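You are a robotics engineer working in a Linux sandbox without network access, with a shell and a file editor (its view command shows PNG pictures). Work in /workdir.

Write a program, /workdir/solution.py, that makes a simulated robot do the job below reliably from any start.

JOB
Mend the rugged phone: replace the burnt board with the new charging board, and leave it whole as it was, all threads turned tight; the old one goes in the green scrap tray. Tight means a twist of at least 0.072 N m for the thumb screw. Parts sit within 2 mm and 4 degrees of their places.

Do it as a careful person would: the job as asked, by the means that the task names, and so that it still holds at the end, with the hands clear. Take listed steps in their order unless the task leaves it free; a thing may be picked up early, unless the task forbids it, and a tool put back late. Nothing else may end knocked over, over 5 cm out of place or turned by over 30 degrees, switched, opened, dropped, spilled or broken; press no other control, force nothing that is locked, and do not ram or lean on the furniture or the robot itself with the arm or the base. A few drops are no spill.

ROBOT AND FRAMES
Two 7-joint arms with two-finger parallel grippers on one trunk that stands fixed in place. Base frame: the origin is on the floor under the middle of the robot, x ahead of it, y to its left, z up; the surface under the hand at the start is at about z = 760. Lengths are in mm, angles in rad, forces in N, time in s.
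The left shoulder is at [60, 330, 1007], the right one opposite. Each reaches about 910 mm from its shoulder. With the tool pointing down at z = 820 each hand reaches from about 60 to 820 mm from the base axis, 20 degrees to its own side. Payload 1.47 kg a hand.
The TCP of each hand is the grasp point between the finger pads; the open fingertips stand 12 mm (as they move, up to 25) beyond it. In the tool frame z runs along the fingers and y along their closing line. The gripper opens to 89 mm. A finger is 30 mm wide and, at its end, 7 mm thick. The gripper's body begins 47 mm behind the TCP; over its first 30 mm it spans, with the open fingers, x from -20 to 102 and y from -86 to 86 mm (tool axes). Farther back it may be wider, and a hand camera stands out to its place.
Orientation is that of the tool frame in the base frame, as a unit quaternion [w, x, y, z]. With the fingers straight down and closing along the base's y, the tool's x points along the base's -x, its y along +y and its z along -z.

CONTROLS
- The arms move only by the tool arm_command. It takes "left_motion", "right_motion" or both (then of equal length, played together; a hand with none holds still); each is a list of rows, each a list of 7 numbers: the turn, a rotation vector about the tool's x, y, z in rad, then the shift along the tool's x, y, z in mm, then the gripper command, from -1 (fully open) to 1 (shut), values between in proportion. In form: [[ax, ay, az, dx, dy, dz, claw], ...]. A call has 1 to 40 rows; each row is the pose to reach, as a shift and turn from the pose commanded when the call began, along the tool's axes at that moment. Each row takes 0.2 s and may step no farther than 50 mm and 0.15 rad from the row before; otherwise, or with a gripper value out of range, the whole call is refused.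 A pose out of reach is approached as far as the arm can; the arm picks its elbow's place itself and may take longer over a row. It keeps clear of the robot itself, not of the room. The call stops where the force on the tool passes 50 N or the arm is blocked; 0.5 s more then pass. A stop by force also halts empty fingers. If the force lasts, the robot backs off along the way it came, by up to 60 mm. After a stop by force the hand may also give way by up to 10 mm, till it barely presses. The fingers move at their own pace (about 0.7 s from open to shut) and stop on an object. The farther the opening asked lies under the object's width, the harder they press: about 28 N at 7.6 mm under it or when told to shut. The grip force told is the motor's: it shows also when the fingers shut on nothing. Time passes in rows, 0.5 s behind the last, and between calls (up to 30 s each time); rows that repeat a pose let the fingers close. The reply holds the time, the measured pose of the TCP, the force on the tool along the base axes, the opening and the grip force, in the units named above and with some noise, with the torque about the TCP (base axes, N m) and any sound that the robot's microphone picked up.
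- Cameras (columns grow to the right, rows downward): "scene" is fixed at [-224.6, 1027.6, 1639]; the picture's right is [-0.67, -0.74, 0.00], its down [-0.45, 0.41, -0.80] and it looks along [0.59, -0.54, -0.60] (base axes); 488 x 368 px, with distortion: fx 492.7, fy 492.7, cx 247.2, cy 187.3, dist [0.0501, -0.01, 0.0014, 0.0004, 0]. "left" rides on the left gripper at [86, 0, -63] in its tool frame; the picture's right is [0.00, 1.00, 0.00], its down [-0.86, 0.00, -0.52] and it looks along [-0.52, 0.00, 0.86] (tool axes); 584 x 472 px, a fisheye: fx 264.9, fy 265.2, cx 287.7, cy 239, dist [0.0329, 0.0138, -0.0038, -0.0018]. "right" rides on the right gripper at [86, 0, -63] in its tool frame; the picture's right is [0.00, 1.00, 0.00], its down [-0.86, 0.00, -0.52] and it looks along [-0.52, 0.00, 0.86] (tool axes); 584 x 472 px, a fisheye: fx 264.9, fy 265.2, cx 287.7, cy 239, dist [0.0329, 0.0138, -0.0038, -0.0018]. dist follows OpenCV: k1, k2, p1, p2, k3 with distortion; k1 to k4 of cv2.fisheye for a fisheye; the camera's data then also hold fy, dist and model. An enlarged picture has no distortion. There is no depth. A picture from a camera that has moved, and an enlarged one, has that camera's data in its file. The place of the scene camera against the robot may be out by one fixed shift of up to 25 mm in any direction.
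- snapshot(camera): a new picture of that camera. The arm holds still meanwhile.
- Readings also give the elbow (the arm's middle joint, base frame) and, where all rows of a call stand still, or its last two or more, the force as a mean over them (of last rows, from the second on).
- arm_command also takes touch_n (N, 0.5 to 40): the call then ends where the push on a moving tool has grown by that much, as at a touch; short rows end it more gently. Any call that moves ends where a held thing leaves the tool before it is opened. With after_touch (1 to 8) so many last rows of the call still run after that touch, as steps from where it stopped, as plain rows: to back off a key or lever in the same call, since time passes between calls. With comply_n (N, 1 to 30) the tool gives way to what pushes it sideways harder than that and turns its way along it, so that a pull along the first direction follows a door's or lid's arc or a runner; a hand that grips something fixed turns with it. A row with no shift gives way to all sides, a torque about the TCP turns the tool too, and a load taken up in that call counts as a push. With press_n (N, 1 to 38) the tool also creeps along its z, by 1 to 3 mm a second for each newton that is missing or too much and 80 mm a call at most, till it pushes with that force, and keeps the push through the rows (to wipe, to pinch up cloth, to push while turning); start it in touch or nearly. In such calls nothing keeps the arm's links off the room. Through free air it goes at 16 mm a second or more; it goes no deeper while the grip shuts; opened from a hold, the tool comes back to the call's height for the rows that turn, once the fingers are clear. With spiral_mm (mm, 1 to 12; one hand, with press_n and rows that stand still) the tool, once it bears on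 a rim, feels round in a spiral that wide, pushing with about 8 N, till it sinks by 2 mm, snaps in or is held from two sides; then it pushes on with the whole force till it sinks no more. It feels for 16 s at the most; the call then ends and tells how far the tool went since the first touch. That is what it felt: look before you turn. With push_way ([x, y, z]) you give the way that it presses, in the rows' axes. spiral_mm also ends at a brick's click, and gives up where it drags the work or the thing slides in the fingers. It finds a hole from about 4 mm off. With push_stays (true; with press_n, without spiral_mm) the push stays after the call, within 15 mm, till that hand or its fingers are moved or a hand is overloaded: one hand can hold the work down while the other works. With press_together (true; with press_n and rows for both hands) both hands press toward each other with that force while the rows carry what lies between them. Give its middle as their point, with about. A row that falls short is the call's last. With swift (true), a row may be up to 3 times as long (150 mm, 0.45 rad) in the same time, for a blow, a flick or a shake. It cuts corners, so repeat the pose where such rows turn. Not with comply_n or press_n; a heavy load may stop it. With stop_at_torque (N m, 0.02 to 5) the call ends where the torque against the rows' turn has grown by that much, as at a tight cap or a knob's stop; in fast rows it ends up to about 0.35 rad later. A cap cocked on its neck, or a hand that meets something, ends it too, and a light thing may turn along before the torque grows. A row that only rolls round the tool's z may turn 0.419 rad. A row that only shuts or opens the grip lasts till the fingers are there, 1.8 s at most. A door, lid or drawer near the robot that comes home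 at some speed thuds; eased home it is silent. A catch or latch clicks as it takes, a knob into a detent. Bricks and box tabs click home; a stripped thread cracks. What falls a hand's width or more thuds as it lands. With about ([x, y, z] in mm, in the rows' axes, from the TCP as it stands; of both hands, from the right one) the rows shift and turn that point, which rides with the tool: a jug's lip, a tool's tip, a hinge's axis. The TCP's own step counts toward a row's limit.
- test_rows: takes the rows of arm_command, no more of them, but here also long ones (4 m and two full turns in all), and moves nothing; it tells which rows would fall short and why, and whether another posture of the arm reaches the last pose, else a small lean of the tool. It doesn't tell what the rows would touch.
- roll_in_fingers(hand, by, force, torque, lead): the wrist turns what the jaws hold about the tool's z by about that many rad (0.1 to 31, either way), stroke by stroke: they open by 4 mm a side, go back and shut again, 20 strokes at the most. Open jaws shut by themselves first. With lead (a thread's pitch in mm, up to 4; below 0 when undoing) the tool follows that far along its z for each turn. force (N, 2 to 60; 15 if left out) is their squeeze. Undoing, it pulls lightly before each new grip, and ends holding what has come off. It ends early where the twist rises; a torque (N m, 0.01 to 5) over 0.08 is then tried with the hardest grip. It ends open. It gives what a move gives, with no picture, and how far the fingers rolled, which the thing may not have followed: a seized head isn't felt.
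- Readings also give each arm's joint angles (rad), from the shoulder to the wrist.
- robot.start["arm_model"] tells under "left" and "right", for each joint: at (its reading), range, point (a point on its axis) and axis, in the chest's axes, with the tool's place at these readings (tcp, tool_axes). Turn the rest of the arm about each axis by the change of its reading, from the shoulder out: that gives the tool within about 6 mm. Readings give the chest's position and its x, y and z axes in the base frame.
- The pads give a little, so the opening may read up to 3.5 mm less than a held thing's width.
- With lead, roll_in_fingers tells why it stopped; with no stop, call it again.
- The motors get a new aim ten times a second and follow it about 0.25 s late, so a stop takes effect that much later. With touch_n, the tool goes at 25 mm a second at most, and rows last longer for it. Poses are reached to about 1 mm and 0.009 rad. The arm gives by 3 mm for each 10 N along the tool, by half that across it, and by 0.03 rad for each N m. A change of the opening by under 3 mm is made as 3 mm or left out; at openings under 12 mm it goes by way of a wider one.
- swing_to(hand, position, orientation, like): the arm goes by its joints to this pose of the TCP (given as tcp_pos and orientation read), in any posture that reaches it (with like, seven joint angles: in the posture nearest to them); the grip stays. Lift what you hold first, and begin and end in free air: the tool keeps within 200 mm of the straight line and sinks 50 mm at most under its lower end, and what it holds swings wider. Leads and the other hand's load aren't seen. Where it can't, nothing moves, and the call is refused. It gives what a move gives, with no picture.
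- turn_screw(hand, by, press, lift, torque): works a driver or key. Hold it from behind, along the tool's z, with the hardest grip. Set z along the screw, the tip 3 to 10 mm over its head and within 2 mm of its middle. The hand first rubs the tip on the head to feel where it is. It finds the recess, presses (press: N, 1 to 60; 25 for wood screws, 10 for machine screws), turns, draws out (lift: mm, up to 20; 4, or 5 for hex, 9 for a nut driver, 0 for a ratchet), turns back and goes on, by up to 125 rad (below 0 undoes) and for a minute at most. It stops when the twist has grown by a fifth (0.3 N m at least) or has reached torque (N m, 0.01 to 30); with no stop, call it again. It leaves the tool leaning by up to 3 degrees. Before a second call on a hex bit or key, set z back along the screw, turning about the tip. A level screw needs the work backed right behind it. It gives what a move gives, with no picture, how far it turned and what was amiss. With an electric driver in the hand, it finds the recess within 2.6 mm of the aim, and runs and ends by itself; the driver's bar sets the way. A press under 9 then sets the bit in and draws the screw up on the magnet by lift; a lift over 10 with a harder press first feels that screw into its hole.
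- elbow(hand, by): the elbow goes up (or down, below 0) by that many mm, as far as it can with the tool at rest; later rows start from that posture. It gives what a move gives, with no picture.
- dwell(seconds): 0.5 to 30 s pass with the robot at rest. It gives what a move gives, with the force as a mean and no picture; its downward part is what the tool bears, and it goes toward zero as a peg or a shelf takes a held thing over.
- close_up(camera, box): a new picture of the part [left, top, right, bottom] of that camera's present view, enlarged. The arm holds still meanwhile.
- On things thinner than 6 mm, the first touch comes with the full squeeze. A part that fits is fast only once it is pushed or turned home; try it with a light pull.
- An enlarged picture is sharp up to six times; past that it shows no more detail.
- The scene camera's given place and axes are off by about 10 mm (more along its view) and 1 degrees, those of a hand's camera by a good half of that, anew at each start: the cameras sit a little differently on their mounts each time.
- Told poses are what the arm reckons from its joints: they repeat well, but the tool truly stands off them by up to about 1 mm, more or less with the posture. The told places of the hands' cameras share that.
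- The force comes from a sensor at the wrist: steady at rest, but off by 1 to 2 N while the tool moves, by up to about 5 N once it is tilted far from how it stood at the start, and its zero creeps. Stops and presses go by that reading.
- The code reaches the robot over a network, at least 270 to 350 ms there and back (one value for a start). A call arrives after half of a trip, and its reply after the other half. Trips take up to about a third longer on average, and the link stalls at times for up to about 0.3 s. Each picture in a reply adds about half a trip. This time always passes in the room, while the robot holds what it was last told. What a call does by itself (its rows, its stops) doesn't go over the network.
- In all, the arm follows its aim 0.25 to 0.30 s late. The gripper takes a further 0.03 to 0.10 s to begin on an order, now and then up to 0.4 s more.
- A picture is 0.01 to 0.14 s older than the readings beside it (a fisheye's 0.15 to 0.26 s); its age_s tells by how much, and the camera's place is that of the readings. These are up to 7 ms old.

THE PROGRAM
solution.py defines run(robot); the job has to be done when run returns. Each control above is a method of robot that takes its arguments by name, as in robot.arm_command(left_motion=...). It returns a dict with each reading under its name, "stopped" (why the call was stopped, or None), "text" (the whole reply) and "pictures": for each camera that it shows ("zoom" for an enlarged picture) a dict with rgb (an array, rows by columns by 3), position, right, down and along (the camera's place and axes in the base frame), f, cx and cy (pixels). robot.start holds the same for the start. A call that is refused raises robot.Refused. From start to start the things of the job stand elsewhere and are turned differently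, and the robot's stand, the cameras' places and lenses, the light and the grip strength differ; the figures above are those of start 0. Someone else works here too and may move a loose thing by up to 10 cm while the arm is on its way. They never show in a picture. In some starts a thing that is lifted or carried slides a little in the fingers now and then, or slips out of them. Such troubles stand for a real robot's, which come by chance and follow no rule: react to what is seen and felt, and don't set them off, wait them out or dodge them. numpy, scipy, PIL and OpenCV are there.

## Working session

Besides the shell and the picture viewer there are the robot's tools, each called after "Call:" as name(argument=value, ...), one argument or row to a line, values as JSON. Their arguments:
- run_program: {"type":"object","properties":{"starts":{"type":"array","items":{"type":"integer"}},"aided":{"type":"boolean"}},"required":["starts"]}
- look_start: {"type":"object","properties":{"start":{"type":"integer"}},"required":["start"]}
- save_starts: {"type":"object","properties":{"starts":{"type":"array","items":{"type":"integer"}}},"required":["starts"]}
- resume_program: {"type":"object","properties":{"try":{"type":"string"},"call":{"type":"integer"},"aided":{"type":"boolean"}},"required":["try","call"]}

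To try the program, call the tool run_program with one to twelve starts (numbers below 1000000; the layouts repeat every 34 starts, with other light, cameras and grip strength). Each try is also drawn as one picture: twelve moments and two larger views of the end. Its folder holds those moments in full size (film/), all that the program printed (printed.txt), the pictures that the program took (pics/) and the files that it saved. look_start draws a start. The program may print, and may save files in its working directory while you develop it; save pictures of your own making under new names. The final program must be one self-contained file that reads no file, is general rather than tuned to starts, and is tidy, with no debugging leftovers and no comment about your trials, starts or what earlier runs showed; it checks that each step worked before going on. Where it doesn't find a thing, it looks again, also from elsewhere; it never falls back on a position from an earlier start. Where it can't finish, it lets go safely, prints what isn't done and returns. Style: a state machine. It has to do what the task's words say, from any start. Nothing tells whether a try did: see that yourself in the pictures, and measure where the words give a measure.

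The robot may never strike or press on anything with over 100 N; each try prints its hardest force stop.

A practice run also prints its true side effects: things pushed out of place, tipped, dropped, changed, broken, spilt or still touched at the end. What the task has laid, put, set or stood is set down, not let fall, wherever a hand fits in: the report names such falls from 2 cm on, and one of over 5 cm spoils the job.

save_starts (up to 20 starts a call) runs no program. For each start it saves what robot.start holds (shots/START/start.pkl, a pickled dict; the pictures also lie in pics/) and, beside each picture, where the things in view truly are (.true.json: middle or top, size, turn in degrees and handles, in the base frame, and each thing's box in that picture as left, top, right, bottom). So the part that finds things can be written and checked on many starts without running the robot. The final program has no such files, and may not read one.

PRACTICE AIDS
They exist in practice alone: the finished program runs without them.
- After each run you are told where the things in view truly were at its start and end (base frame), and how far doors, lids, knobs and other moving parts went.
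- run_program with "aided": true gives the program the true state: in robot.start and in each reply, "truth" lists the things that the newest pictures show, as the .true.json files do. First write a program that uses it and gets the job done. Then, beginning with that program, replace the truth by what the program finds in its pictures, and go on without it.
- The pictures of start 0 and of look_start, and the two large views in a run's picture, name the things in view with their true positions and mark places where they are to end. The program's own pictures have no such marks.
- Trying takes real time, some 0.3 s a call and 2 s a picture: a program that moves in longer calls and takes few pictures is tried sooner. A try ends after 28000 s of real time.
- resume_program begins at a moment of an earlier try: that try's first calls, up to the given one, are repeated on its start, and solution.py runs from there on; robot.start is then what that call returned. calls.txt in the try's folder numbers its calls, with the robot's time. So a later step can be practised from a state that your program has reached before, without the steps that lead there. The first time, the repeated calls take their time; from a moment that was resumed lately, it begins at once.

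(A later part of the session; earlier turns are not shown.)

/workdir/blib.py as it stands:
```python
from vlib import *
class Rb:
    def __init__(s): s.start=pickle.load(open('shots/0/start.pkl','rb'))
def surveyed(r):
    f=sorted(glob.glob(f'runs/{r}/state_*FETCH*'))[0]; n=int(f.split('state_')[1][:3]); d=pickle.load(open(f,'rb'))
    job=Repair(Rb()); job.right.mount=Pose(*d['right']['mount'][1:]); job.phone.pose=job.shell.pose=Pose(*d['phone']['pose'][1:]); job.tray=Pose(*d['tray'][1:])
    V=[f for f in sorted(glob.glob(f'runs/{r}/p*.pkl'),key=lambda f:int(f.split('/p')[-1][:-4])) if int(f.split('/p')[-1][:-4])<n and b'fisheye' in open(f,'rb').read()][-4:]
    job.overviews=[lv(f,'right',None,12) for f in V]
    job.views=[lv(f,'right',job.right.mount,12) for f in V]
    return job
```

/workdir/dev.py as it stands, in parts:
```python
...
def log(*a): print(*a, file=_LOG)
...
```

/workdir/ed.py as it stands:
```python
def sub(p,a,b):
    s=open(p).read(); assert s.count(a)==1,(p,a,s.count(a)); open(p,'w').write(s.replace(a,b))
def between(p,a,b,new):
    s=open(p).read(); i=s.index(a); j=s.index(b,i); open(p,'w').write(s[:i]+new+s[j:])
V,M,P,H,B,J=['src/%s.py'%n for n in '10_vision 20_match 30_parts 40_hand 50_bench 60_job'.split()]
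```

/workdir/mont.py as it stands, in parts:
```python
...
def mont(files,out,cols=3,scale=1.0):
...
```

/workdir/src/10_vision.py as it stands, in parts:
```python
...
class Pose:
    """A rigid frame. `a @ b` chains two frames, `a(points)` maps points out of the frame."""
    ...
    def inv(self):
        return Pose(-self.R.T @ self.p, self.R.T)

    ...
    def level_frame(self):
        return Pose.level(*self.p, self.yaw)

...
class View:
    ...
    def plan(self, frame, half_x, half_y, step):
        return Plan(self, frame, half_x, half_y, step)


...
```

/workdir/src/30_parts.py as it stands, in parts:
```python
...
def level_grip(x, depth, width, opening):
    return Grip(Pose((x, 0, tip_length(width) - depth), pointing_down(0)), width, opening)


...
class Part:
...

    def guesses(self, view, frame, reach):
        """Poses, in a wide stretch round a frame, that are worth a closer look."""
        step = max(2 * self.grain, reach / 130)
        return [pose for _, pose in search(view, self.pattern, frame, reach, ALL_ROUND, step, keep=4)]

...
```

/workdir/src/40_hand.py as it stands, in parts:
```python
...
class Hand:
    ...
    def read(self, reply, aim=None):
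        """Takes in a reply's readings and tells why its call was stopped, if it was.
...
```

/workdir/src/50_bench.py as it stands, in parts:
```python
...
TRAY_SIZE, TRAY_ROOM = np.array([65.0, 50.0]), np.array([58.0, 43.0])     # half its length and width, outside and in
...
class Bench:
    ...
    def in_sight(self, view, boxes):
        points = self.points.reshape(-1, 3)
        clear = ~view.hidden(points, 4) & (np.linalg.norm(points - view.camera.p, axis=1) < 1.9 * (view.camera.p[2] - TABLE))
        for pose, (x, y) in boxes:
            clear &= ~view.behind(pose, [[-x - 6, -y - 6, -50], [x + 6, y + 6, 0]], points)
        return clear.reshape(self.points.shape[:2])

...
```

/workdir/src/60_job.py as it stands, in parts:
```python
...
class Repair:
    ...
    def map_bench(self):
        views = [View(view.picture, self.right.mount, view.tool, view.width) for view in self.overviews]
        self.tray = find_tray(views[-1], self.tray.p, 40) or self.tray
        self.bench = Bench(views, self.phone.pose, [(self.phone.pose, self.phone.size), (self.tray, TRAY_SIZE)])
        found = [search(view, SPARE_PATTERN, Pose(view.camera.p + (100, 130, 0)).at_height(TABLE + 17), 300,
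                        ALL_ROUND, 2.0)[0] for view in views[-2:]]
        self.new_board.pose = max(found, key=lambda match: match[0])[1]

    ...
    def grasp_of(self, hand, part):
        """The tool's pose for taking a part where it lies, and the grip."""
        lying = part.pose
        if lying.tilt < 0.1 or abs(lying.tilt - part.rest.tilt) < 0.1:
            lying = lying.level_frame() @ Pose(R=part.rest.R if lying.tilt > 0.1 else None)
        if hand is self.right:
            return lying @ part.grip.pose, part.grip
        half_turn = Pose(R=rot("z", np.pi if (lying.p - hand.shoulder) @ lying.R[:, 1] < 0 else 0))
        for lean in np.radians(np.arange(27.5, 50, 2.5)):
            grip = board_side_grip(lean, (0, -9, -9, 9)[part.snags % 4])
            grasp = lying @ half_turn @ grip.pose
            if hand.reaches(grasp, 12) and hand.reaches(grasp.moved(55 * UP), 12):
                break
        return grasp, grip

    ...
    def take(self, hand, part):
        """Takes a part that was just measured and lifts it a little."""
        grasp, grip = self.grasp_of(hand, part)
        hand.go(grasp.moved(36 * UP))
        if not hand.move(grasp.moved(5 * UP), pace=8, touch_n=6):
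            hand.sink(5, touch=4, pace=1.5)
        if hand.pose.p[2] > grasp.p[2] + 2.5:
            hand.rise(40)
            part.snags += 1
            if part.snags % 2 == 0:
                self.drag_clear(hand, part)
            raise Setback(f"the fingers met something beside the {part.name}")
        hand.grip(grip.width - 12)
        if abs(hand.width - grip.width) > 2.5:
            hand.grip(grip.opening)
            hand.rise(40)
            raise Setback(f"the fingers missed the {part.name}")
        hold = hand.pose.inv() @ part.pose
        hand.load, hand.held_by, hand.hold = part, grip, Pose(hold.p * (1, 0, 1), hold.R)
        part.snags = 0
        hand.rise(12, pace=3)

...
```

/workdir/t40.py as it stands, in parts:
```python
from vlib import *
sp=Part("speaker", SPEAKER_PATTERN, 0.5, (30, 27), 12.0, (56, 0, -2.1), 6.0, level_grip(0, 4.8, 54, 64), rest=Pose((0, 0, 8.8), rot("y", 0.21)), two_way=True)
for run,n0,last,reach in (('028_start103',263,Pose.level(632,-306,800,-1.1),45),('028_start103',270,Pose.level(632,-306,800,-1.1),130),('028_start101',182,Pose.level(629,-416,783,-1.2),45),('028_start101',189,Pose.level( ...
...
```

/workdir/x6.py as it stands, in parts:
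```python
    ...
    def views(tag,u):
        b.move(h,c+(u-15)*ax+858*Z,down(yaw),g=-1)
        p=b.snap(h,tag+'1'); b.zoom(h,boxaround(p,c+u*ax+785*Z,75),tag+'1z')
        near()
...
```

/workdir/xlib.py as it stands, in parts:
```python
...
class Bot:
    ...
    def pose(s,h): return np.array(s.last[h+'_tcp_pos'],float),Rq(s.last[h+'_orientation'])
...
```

```bash
cd /workdir && cat at.sh lg.sh ev.sh; ./at.sh 029_start107 "STATE SPEAKER_IN" 1 50 "speaker" 190
```

```text
#!/bin/bash
# at.sh RUN "pattern" occurrence nlines "TRUE regex" [width]
n=$(grep -n "$2" runs/$1/log.txt | sed -n "${3}p" | cut -d: -f1); mkdir -p runs/tmp; tail -n +$n runs/$1/log.txt | grep -v "r 2r\[ *-\?0\. *-\?0\. *-\?0\. *-\?0\. *-\?0\. *-\?0\. " > runs/tmp/log.txt; ./lg.sh tmp "" $4 "$5" ${6:-125}
#!/bin/bash
# lg.sh RUN "from pattern" nlines "regex of TRUE things to keep" [width]
awk -v s="$2" 'index($0,s){f=1} f' runs/$1/log.txt | grep -v "TEXT head\|JOINTS" | awk -v k="${4:-NONE}" '!/TRUE/ || $0 ~ k' | sed -e 's/  */ /g' -e 's/\[ /[/g' -e 's/ \]/]/g' -e 's/-0\. /0 /g' -e 's/\b0\. /0 /g' -e 's/stopped in row \([0-9]*\).*F was asked.*/TOUCH\1/' -e "s/{'touch_n': \([0-9.]*\)}/T\1/" -e 's/(right hand)//' -e "s/{'head.*//" -e 's/\.0\b//g' -e 's/ Mz [-0-9.]*//' -e 's/ j7 [-0-9.]*//' | cut -c1-${5:-150} | head -${3:-60}
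#!/bin/bash
# ev.sh RUN : events (drops, setbacks, states) with the following TRUE line
grep -n "CHAOS\|SETBACK\|left the tool" runs/$1/log.txt | uniq -f1 | cut -c1-110 | head -${2:-14}
STATE SPEAKER_IN after call 217
 #218 t447 r 15r[-0.47 -0.1 1.65 -29.56 114.54 12.96 -0.44] -> [685, -158.6, 837.9] F[0, -0.3, 0] w64/0 
 #220 close_up [213, 175, 369, 332]
 fit [688.98 -158.04 768.22] yaw 179.72 tilt 11.56 0.99
 fit [689.3 -158.03 768.94] yaw 179.69 tilt 12.03 0.96
 #221 t450 r 1r[0 0 0 -2.63 -0.16 15.62 -0.44] -> [685.8, -158.3, 822.5] F[0, -0.2, 0.3] w64/0 
 #222 t453 r 4r[0 0 0 -6.5 -0.05 30.37 -0.44] T6 -> [685.3, -157.8, 790.9] F[0, -0.1, 0.3] w64/0 
 #223 t454 r 4r[0 0 0 -1.04 0 4.89 -0.44] T4 -> [685.3, -157.5, 786.4] F[-0.1, -0.3, 0.3] w64/0 
 #224 t456 r 1r[0 0 0 0 0 0 0.05] -> [686.9, -158.8, 790.2] F[-1, -1.44, 5.11] w42.4/1 
 TRUE speaker box [700, -155, 764] 178 12
 #225 t458 r 1r[0 0 0 0 0 0 -0.44] -> [686.5, -158.8, 790.4] F[-0.16, -0.23, 0.5] w64/0 
 #226 t459 r 3r[0 0 0 8.44 -0.04 -39.1 -0.44] -> [685.5, -158.7, 825.6] F[0, -0.3, -0.1] w64/0 
SETBACK Setback the fingers missed the speaker
STATE SPEAKER_IN after call 226
 #227 t460 r 1r[0 0 0 1.59 -0.79 -12.48 -0.44] -> [684.2, -157.6, 837.9] F[0.1, -0.5, 0.2] w64/0 
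 #229 close_up [215, 173, 372, 330]
 fit [690.83 -154.89 768.25] yaw 178.06 tilt 11.45 0.98
 fit [691.32 -154.9 769.37] yaw 177.82 tilt 12.03 0.96
 #230 t463 r 1r[-0.01 0 0.03 -0.62 -3.02 15.73 -0.44] -> [687.1, -154.6, 823.3] F[0.1, -0.2, 0.3] w64/0 
 #231 t466 r 4r[0 0 0 -6.37 0 30.49 -0.44] T6 -> [687.1, -154.7, 791.6] F[0, -0.4, 0.3] w64/0 
 #232 t467 r 4r[0 0 0 -1.04 0 4.89 -0.44] T4 -> [687.3, -154.7, 786.6] F[0.1, 0, 0.3] w64/0 
 #233 t468 r 1r[0 0 0 0 0 0 0.05] -> [688.4, -154.1, 791] F[-0.73, -0.24, 4.09] w42/0 
 #234 t470 r 1r[0 0 0 0 0 0 -0.44] -> [688.2, -154.3, 790.9] F[-0.1, -0.32, 0.23] w64/0 
 #235 t472 r 3r[0 0 0 8.36 0 -39.12 -0.44] -> [686.9, -154.3, 826.2] F[0.1, -0.4, -0.1] w64/0 
SETBACK Setback the fingers missed the speaker
STATE SPEAKER_IN after call 235
 #236 t473 r 1r[0 0 0 1.97 0.59 -12.22 -0.44] -> [686.8, -154.4, 838.9] F[0.2, -0.2, -0.1] w64/0 
 #238 close_up [215, 174, 371, 330]
 fit [690.73 -155.16 768.57] yaw 177.99 tilt 11.51 0.99
 fit [690.82 -151.97 768.5] yaw 178.01 tilt 11.34 0.90
 fit [691.07 -155.16 769.32] yaw 177.72 tilt 12.03 0.96
 #239 t476 r 1r[0 0 0 -3.22 0.4 15.9 -0.44] -> [687.2, -155.3, 823.6] F[-0.1, -0.1, 0.3] w64/0 
 #240 t478 r 4r[0 0 0 -6.46 -0.06 30.54 -0.44] T6 -> [686.6, -155.2, 791.7] F[0.1, -0.2, 0.4] w64/0 
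 #241 t480 r 4r[0 0 0 -1.04 0 4.89 -0.44] T4 -> [687, -155.3, 787] F[-0.1, -0.2, 0.1] w64/0 
 #242 t481 r 1r[0 0 0 0 0 0 0.05] -> [688.1, -155, 791] F[-0.41, -0.36, 3.93] w42/0 
 #243 t483 r 1r[0 0 0 0 0 0 -0.44] -> [687.8, -155.2, 790.8] F[-0.08, -0.31, 0.53] w64/0 
 #244 t484 r 3r[0 0 0 8.32 -0.04 -39.13 -0.44] -> [686.6, -155.4, 826] F[-0.3, -0.3, 0.2] w64/0 
SETBACK Setback the fingers missed the speaker
STATE SPEAKER_IN after call 244
 #245 t486 r 1r[0 0 0 2.07 -0.08 -12.34 -0.44] -> [686.4, -155.5, 838.7] F[0, 0, 0] w64/0 
 #247 close_up [213, 174, 370, 330]
 fit [691.08 -155.11 768.34] yaw 177.98 tilt 11.46 0.98
 fit [691.55 -155.11 769.42] yaw 177.73 tilt 12.03 0.96
 #248 t489 r 1r[0 0 0 -2.43 -0.32 15.87 -0.44] -> [687.5, -155.1, 823.7] F[0.3, -0.2, 0.4] w64/0 
 #249 t491 r 4r[0 0 0 -6.44 -0.03 30.55 -0.44] T6 -> [687.5, -154.7, 792] F[-0.1, -0.3, 0.4] w64/0 
 #250 t492 r 4r[0 0 0 -1.04 0 4.89 -0.44] T4 -> [687.5, -154.7, 786.4] F[0, -0.2, 0.1] w64/0 
 #251 t494 r 1r[0 0 0 0 0 0 0.05] -> [689.1, -155.2, 790.8] F[-0.46, -1.25, 4.05] w42/1 
 TRUE speaker box [701, -151, 764] 178 12
 #252 t496 r 1r[0 0 0 0 0 0 -0.44] -> [688.9, -155.2, 790.9] F[-0.01, -0.38, 0.38] w64/0 
 #253 t497 r 3r[0 0 0 8.36 -0.09 -39.12 -0.44] -> [687.9, -155.2, 826.9] F[0.1, -0.4, 0.1] w64/0 
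```

```bash
cd /workdir && python3 - <<'EOF'
from ed import *
sub(P,'level_grip(0, 4.8, 54, 64)','level_grip(0, 4.8, 54, 64)') if False else None
sub(J,'level_grip(0, 4.8, 54, 64)','level_grip(-3, 6.0, 54, 64)')
sub(P,'''    def guesses(self, view, frame, reach):
        """Poses, in a wide''','''    def settled(self):
        """Its pose without the slight tilt that a single view may pretend."""
        if self.pose.tilt < 0.1 or abs(self.pose.tilt - self.rest.tilt) < 0.1:
            return self.pose.level_frame() @ Pose(R=self.rest.R if self.pose.tilt > 0.1 else None)
        return self.pose

    def guesses(self, view, frame, reach):
        """Poses, in a wide''')
sub(J,'''        lying = part.pose
        if lying.tilt < 0.1 or abs(lying.tilt - part.rest.tilt) < 0.1:
            lying = lying.level_frame() @ Pose(R=part.rest.R if lying.tilt > 0.1 else None)
''','''        lying = part.settled()
''')
sub(J,'hold = hand.pose.inv() @ part.pose\n        hand.load','hold = hand.pose.inv() @ part.settled()\n        hand.load')
EOF
grep -n "REFUSED" -B6 -A6 runs/029_start115/log.txt | cut -c1-220 | head -40
cat > t34.py <<'EOF'
from blib import *
ims=[]
for r in sys.argv[1:]:
    job=surveyed(r); job.map_bench(); B=job.bench
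    pl=[v.plan(Pose(B.points[140,70]),280,560,4) for v in job.views]
    im=np.where((B.points[...,1:2]>-200),pl[2].rgb,pl[0].rgb); im=np.where(B.points[...,1:2]>0,pl[3].rgb,im)[...,::-1].astype(np.uint8).copy()
    raw=im.copy()
    im[~B.bare]=im[~B.bare]//3; im[B.raised]=(0,0,200)
    ims+= [cv2.resize(x,None,fx=1.7,fy=1.7)[::-1] for x in (raw,im)]
mont(ims,'v/a.png',6)
EOF
python3 t34.py 029_start{107,108,109,110,111,112}
```

```text
74-      fit [ 598.33 -152.07  793.47] yaw -67.54 tilt 0.24 0.97
75-      fit [ 595.31 -144.68  793.4 ] yaw -67.54 tilt 0.22 0.86
76-      fit [ 601.41 -159.47  793.4 ] yaw -67.54 tilt 0.22 0.86
77-    mount [-2.1   3.03  8.86] [0.11 0.23 0.29] pose [ 599.38 -155.66  795.  ] yaw -67.56 tilt 0.00 0.10
78-  #26 t53 r 15r[   0.      0.      1.17  151.07 -319.63 -160.38   -1.  ]  -> [320.3, -400.3, 1039.5] F[-0.2, 0.1, -0.2] Mz 0.01 w88.8/0 j7 -1.22  
79-      JOINTS [-2.379, 1.012, 2.51, 2.412, -0.527, 1.628, -1.218] [-82.1, -509.0, 1197.9]
80:  REFUSED swing_to it found no way there; nothing moved
81-SETBACK Refused it found no way there; nothing moved
82-Traceback (most recent call last):
83-  File "solution.py", line 1675, in traced
84-    try: return step(state)
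85-                ~~~~^^^^^^^
86-  File "solution.py", line 946, in step
```

View /workdir/v/a.png

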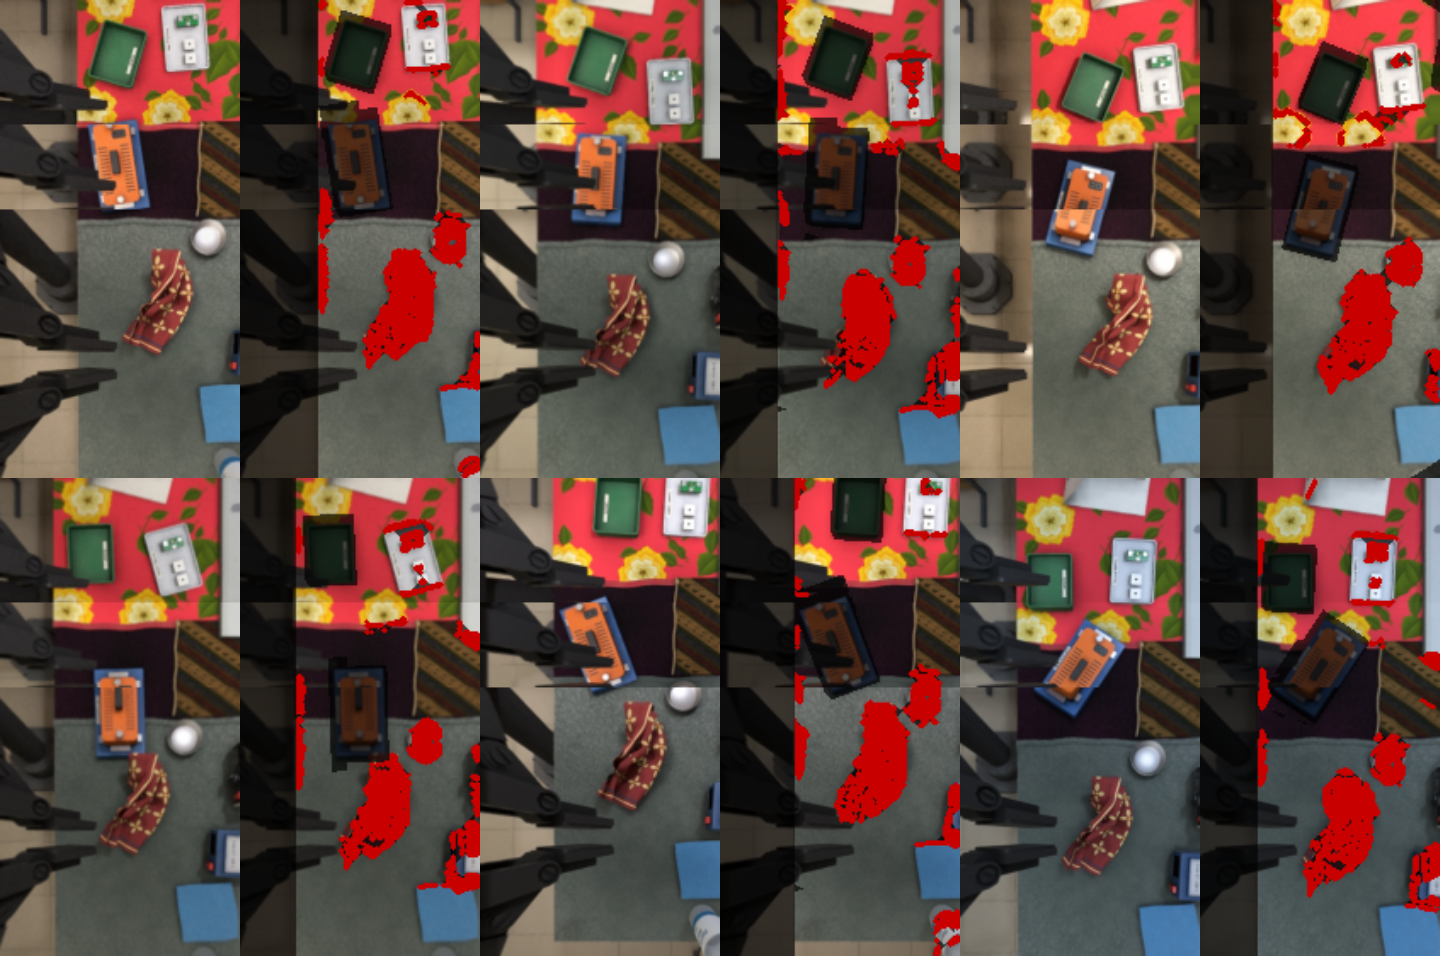

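```bash
cd /workdir && cat > t42.py <<'EOF'
from blib import *
job=surveyed('029_start109'); job.map_bench(); B=job.bench
pl=[v.plan(Pose((job.phone.pose.p[0]+60,-20,760)),200,110,1.0) for v in job.views[1:]]
ims=[np.clip(p.rgb[::-1,:,::-1],0,255).astype(np.uint8) for p in pl]
job=surveyed('029_start108'); job.map_bench(); B=job.bench
pl=[v.plan(Pose((job.phone.pose.p[0]+60,-60,760)),200,110,1.0) for v in job.views[1:]]
ims+=[np.clip(p.rgb[::-1,:,::-1],0,255).astype(np.uint8) for p in pl]
mont(ims,'v/a.png',3)
EOF
python3 t42.py; cat mont.py
```

```text
import sys,cv2,numpy as np
def mont(files,out,cols=3,scale=1.0):
    ims=[cv2.imread(f) if isinstance(f,str) else f for f in files]
    h=max(i.shape[0] for i in ims); w=max(i.shape[1] for i in ims)
    rows=(len(ims)+cols-1)//cols
    M=np.zeros((rows*h,cols*w,3),np.uint8)
    for k,i in enumerate(ims):
        r,c=divmod(k,cols); M[r*h:r*h+i.shape[0],c*w:c*w+i.shape[1]]=i
    if scale!=1: M=cv2.resize(M,None,fx=scale,fy=scale,interpolation=cv2.INTER_AREA if scale<1 else cv2.INTER_CUBIC)
    cv2.imwrite(out,M)
if __name__=='__main__':
    mont(sys.argv[4:],sys.argv[1],int(sys.argv[2]),float(sys.argv[3]))
```

View /workdir/v/a.png

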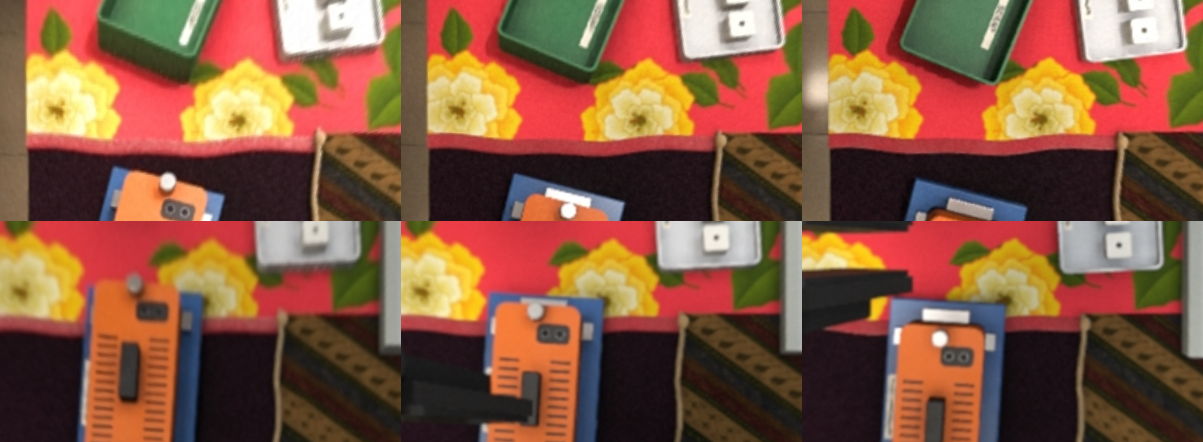

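```bash
cd /workdir && cat > t43.py <<'EOF'
from blib import *
runs=sys.argv[2:]
def variant(B,job,kind):
    plans=[v.plan(Pose(B.points[140,70]),280,560,4) for v in job.views]
    boxes=[(job.phone.pose, job.phone.size), (job.tray, TRAY_SIZE)]
    seen=[p.seen & B.in_sight(v,boxes) for v,p in zip(job.views,plans)]
    shades=[np.log(cv2.GaussianBlur(p.rgb,(0,0),0.7)+25) for p in plans]
    unlike=np.full(seen[0].shape,-1.)
    for a,b in combinations(range(4),2):
        both=seen[a]&seen[b]; w=both.astype(np.float32)
        def mean(x,s): return cv2.GaussianBlur(x*w[...,None],(0,0),s)/(cv2.GaussianBlur(w,(0,0),s)[...,None]+1e-6)
        A,Bb=shades[a]-mean(shades[a],6),shades[b]-mean(shades[b],6)
        if kind=='g':
            gain=np.clip(np.sqrt((mean(A*A,4)+1e-3)/(mean(Bb*Bb,4)+1e-3)),0.5,2)**.5
            d=np.abs(A/np.maximum(gain,1)**2-Bb*np.minimum(gain,1)**2).max(2)
        unlike=np.where(both,np.maximum(unlike,d),unlike)
    return unlike
ims=[]
for r in runs:
    job=surveyed(r); job.map_bench(); B=job.bench
    pl=[v.plan(Pose(B.points[140,70]),280,560,4) for v in job.views]
    im=np.where((B.points[...,1:2]>-200),pl[2].rgb,pl[0].rgb); im=np.where(B.points[...,1:2]>0,pl[3].rgb,im)[...,::-1].astype(np.uint8).copy()
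    old=im.copy(); old[B.raised]=(255,0,0)
    u=variant(B,job,'g')
    labels,_=ndimage.label(ndimage.binary_opening(u>float(sys.argv[1])),np.ones((3,3)))
    raisedm=(labels>0)&(np.bincount(labels.ravel())[labels]>24)
    im[raisedm]=(255,0,0)
    ims+=[cv2.resize(x,None,fx=1.1,fy=1.1)[::-1] for x in (old,im)]
mont(ims,'v/a.png',12)
EOF
python3 t43.py 0.12 029_start{107,108,109,110,111,112,113,114,115,116,117,118} 028_start{101,102,103,104,105,106}
```

```text
(no output)
```

View /workdir/v/a.png

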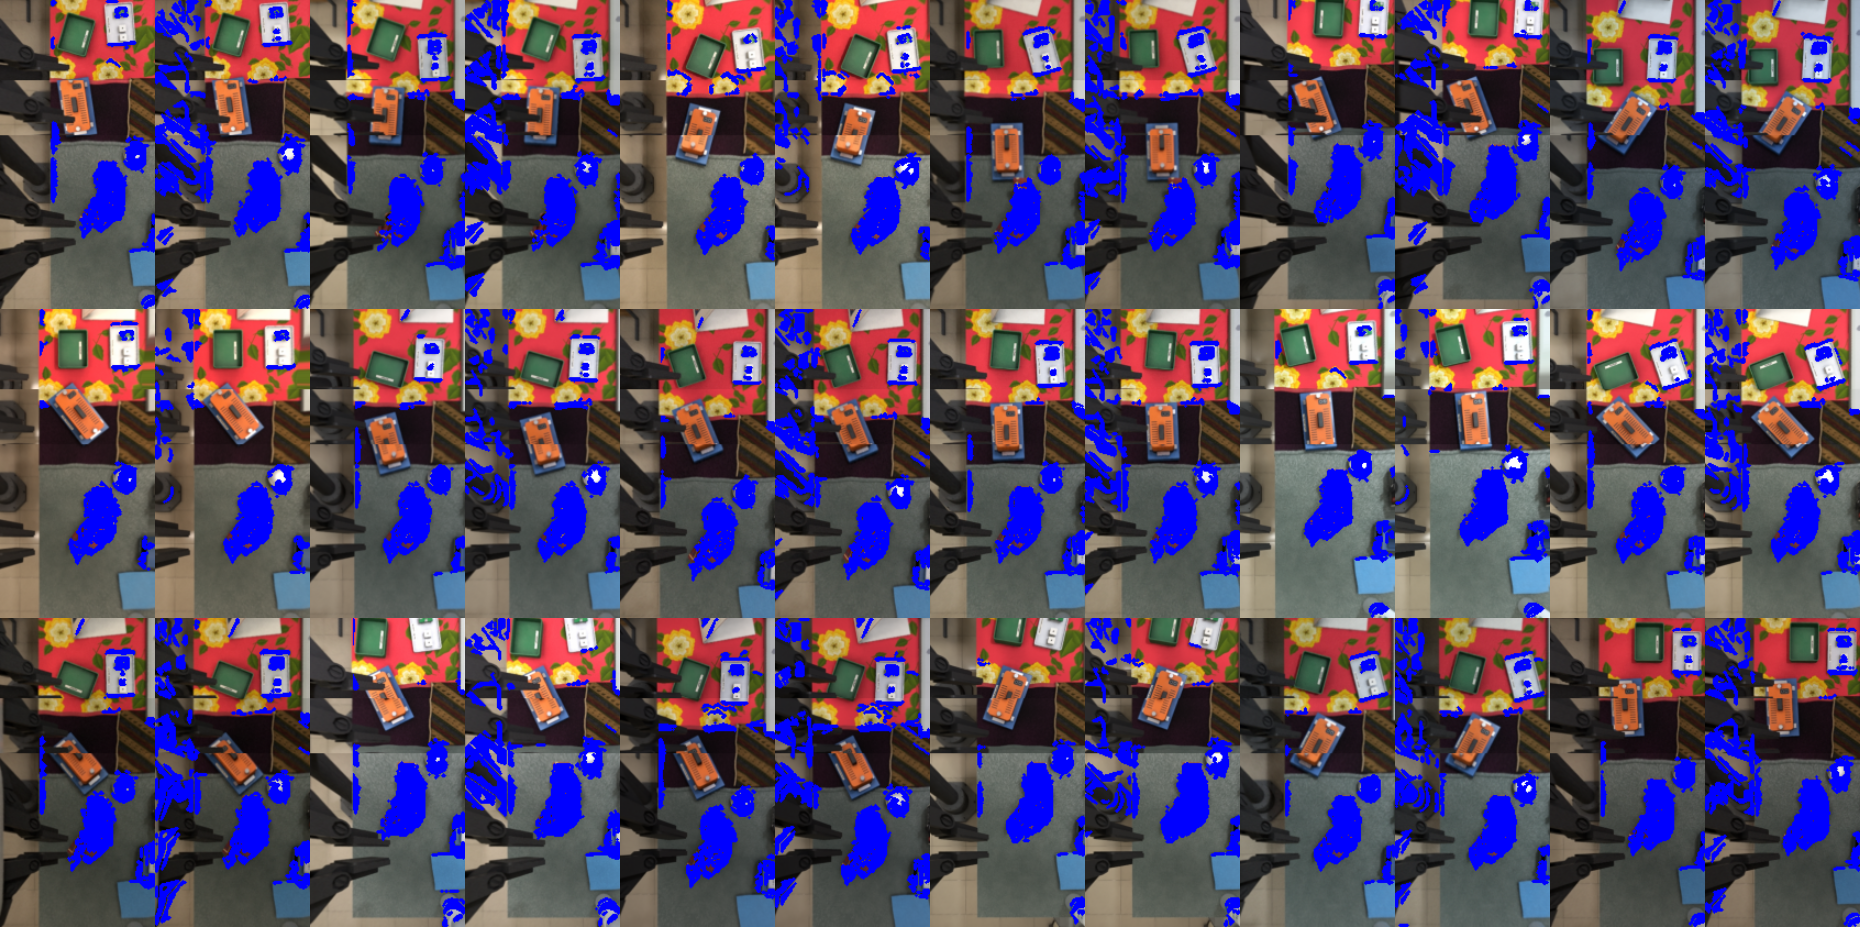

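```bash
cd /workdir && python3 - <<'EOF'
s=open('t43.py').read()
s=s.replace("        unlike=np.where(both","""        if kind=='e':
            k=cv2.getStructuringElement(cv2.MORPH_CROSS,(3,3))
            off=mean(shades[a]-shades[b],6); A,Bb=shades[a],shades[b]+off
            d=np.maximum(np.maximum(A-cv2.dilate(Bb,k),cv2.erode(Bb,k)-A),np.maximum(Bb-cv2.dilate(A,k),cv2.erode(A,k)-Bb)).max(2)
        if kind=='l':
            d=np.abs(A-Bb).max(2)
        unlike=np.where(both""")
s=s.replace("shades=[np.log(cv2.GaussianBlur(p.rgb,(0,0),0.7)+25) for p in plans]","shades=[np.log(cv2.GaussianBlur(p.rgb,(0,0),0.7)+25) for p in plans]\n    shades=[np.log(cv2.GaussianBlur(.5*p.rgb+.5*p.rgb.max(2,keepdims=True),(0,0),0.7)+25) for p in plans]")
s=s.replace("variant(B,job,'g')","variant(B,job,'e'); u[B.points[...,0]<B.points[...,0][B.bare].min()]=0")
s=s.replace("ims+=[cv2.resize(x,None,fx=1.1,fy=1.1)[::-1] for x in (old,im)]","ims+=[cv2.resize(x,None,fx=1.1,fy=1.1)[::-1] for x in (im,)]").replace("'v/a.png',12","'v/a.png',9")
open('t43.py','w').write(s)
EOF
python3 t43.py 0.07 029_start{107,108,109,110,111,112,113,114,115,116,117,118} 028_start{101,102,103,104,105,106}
```

```text
(no output)
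```

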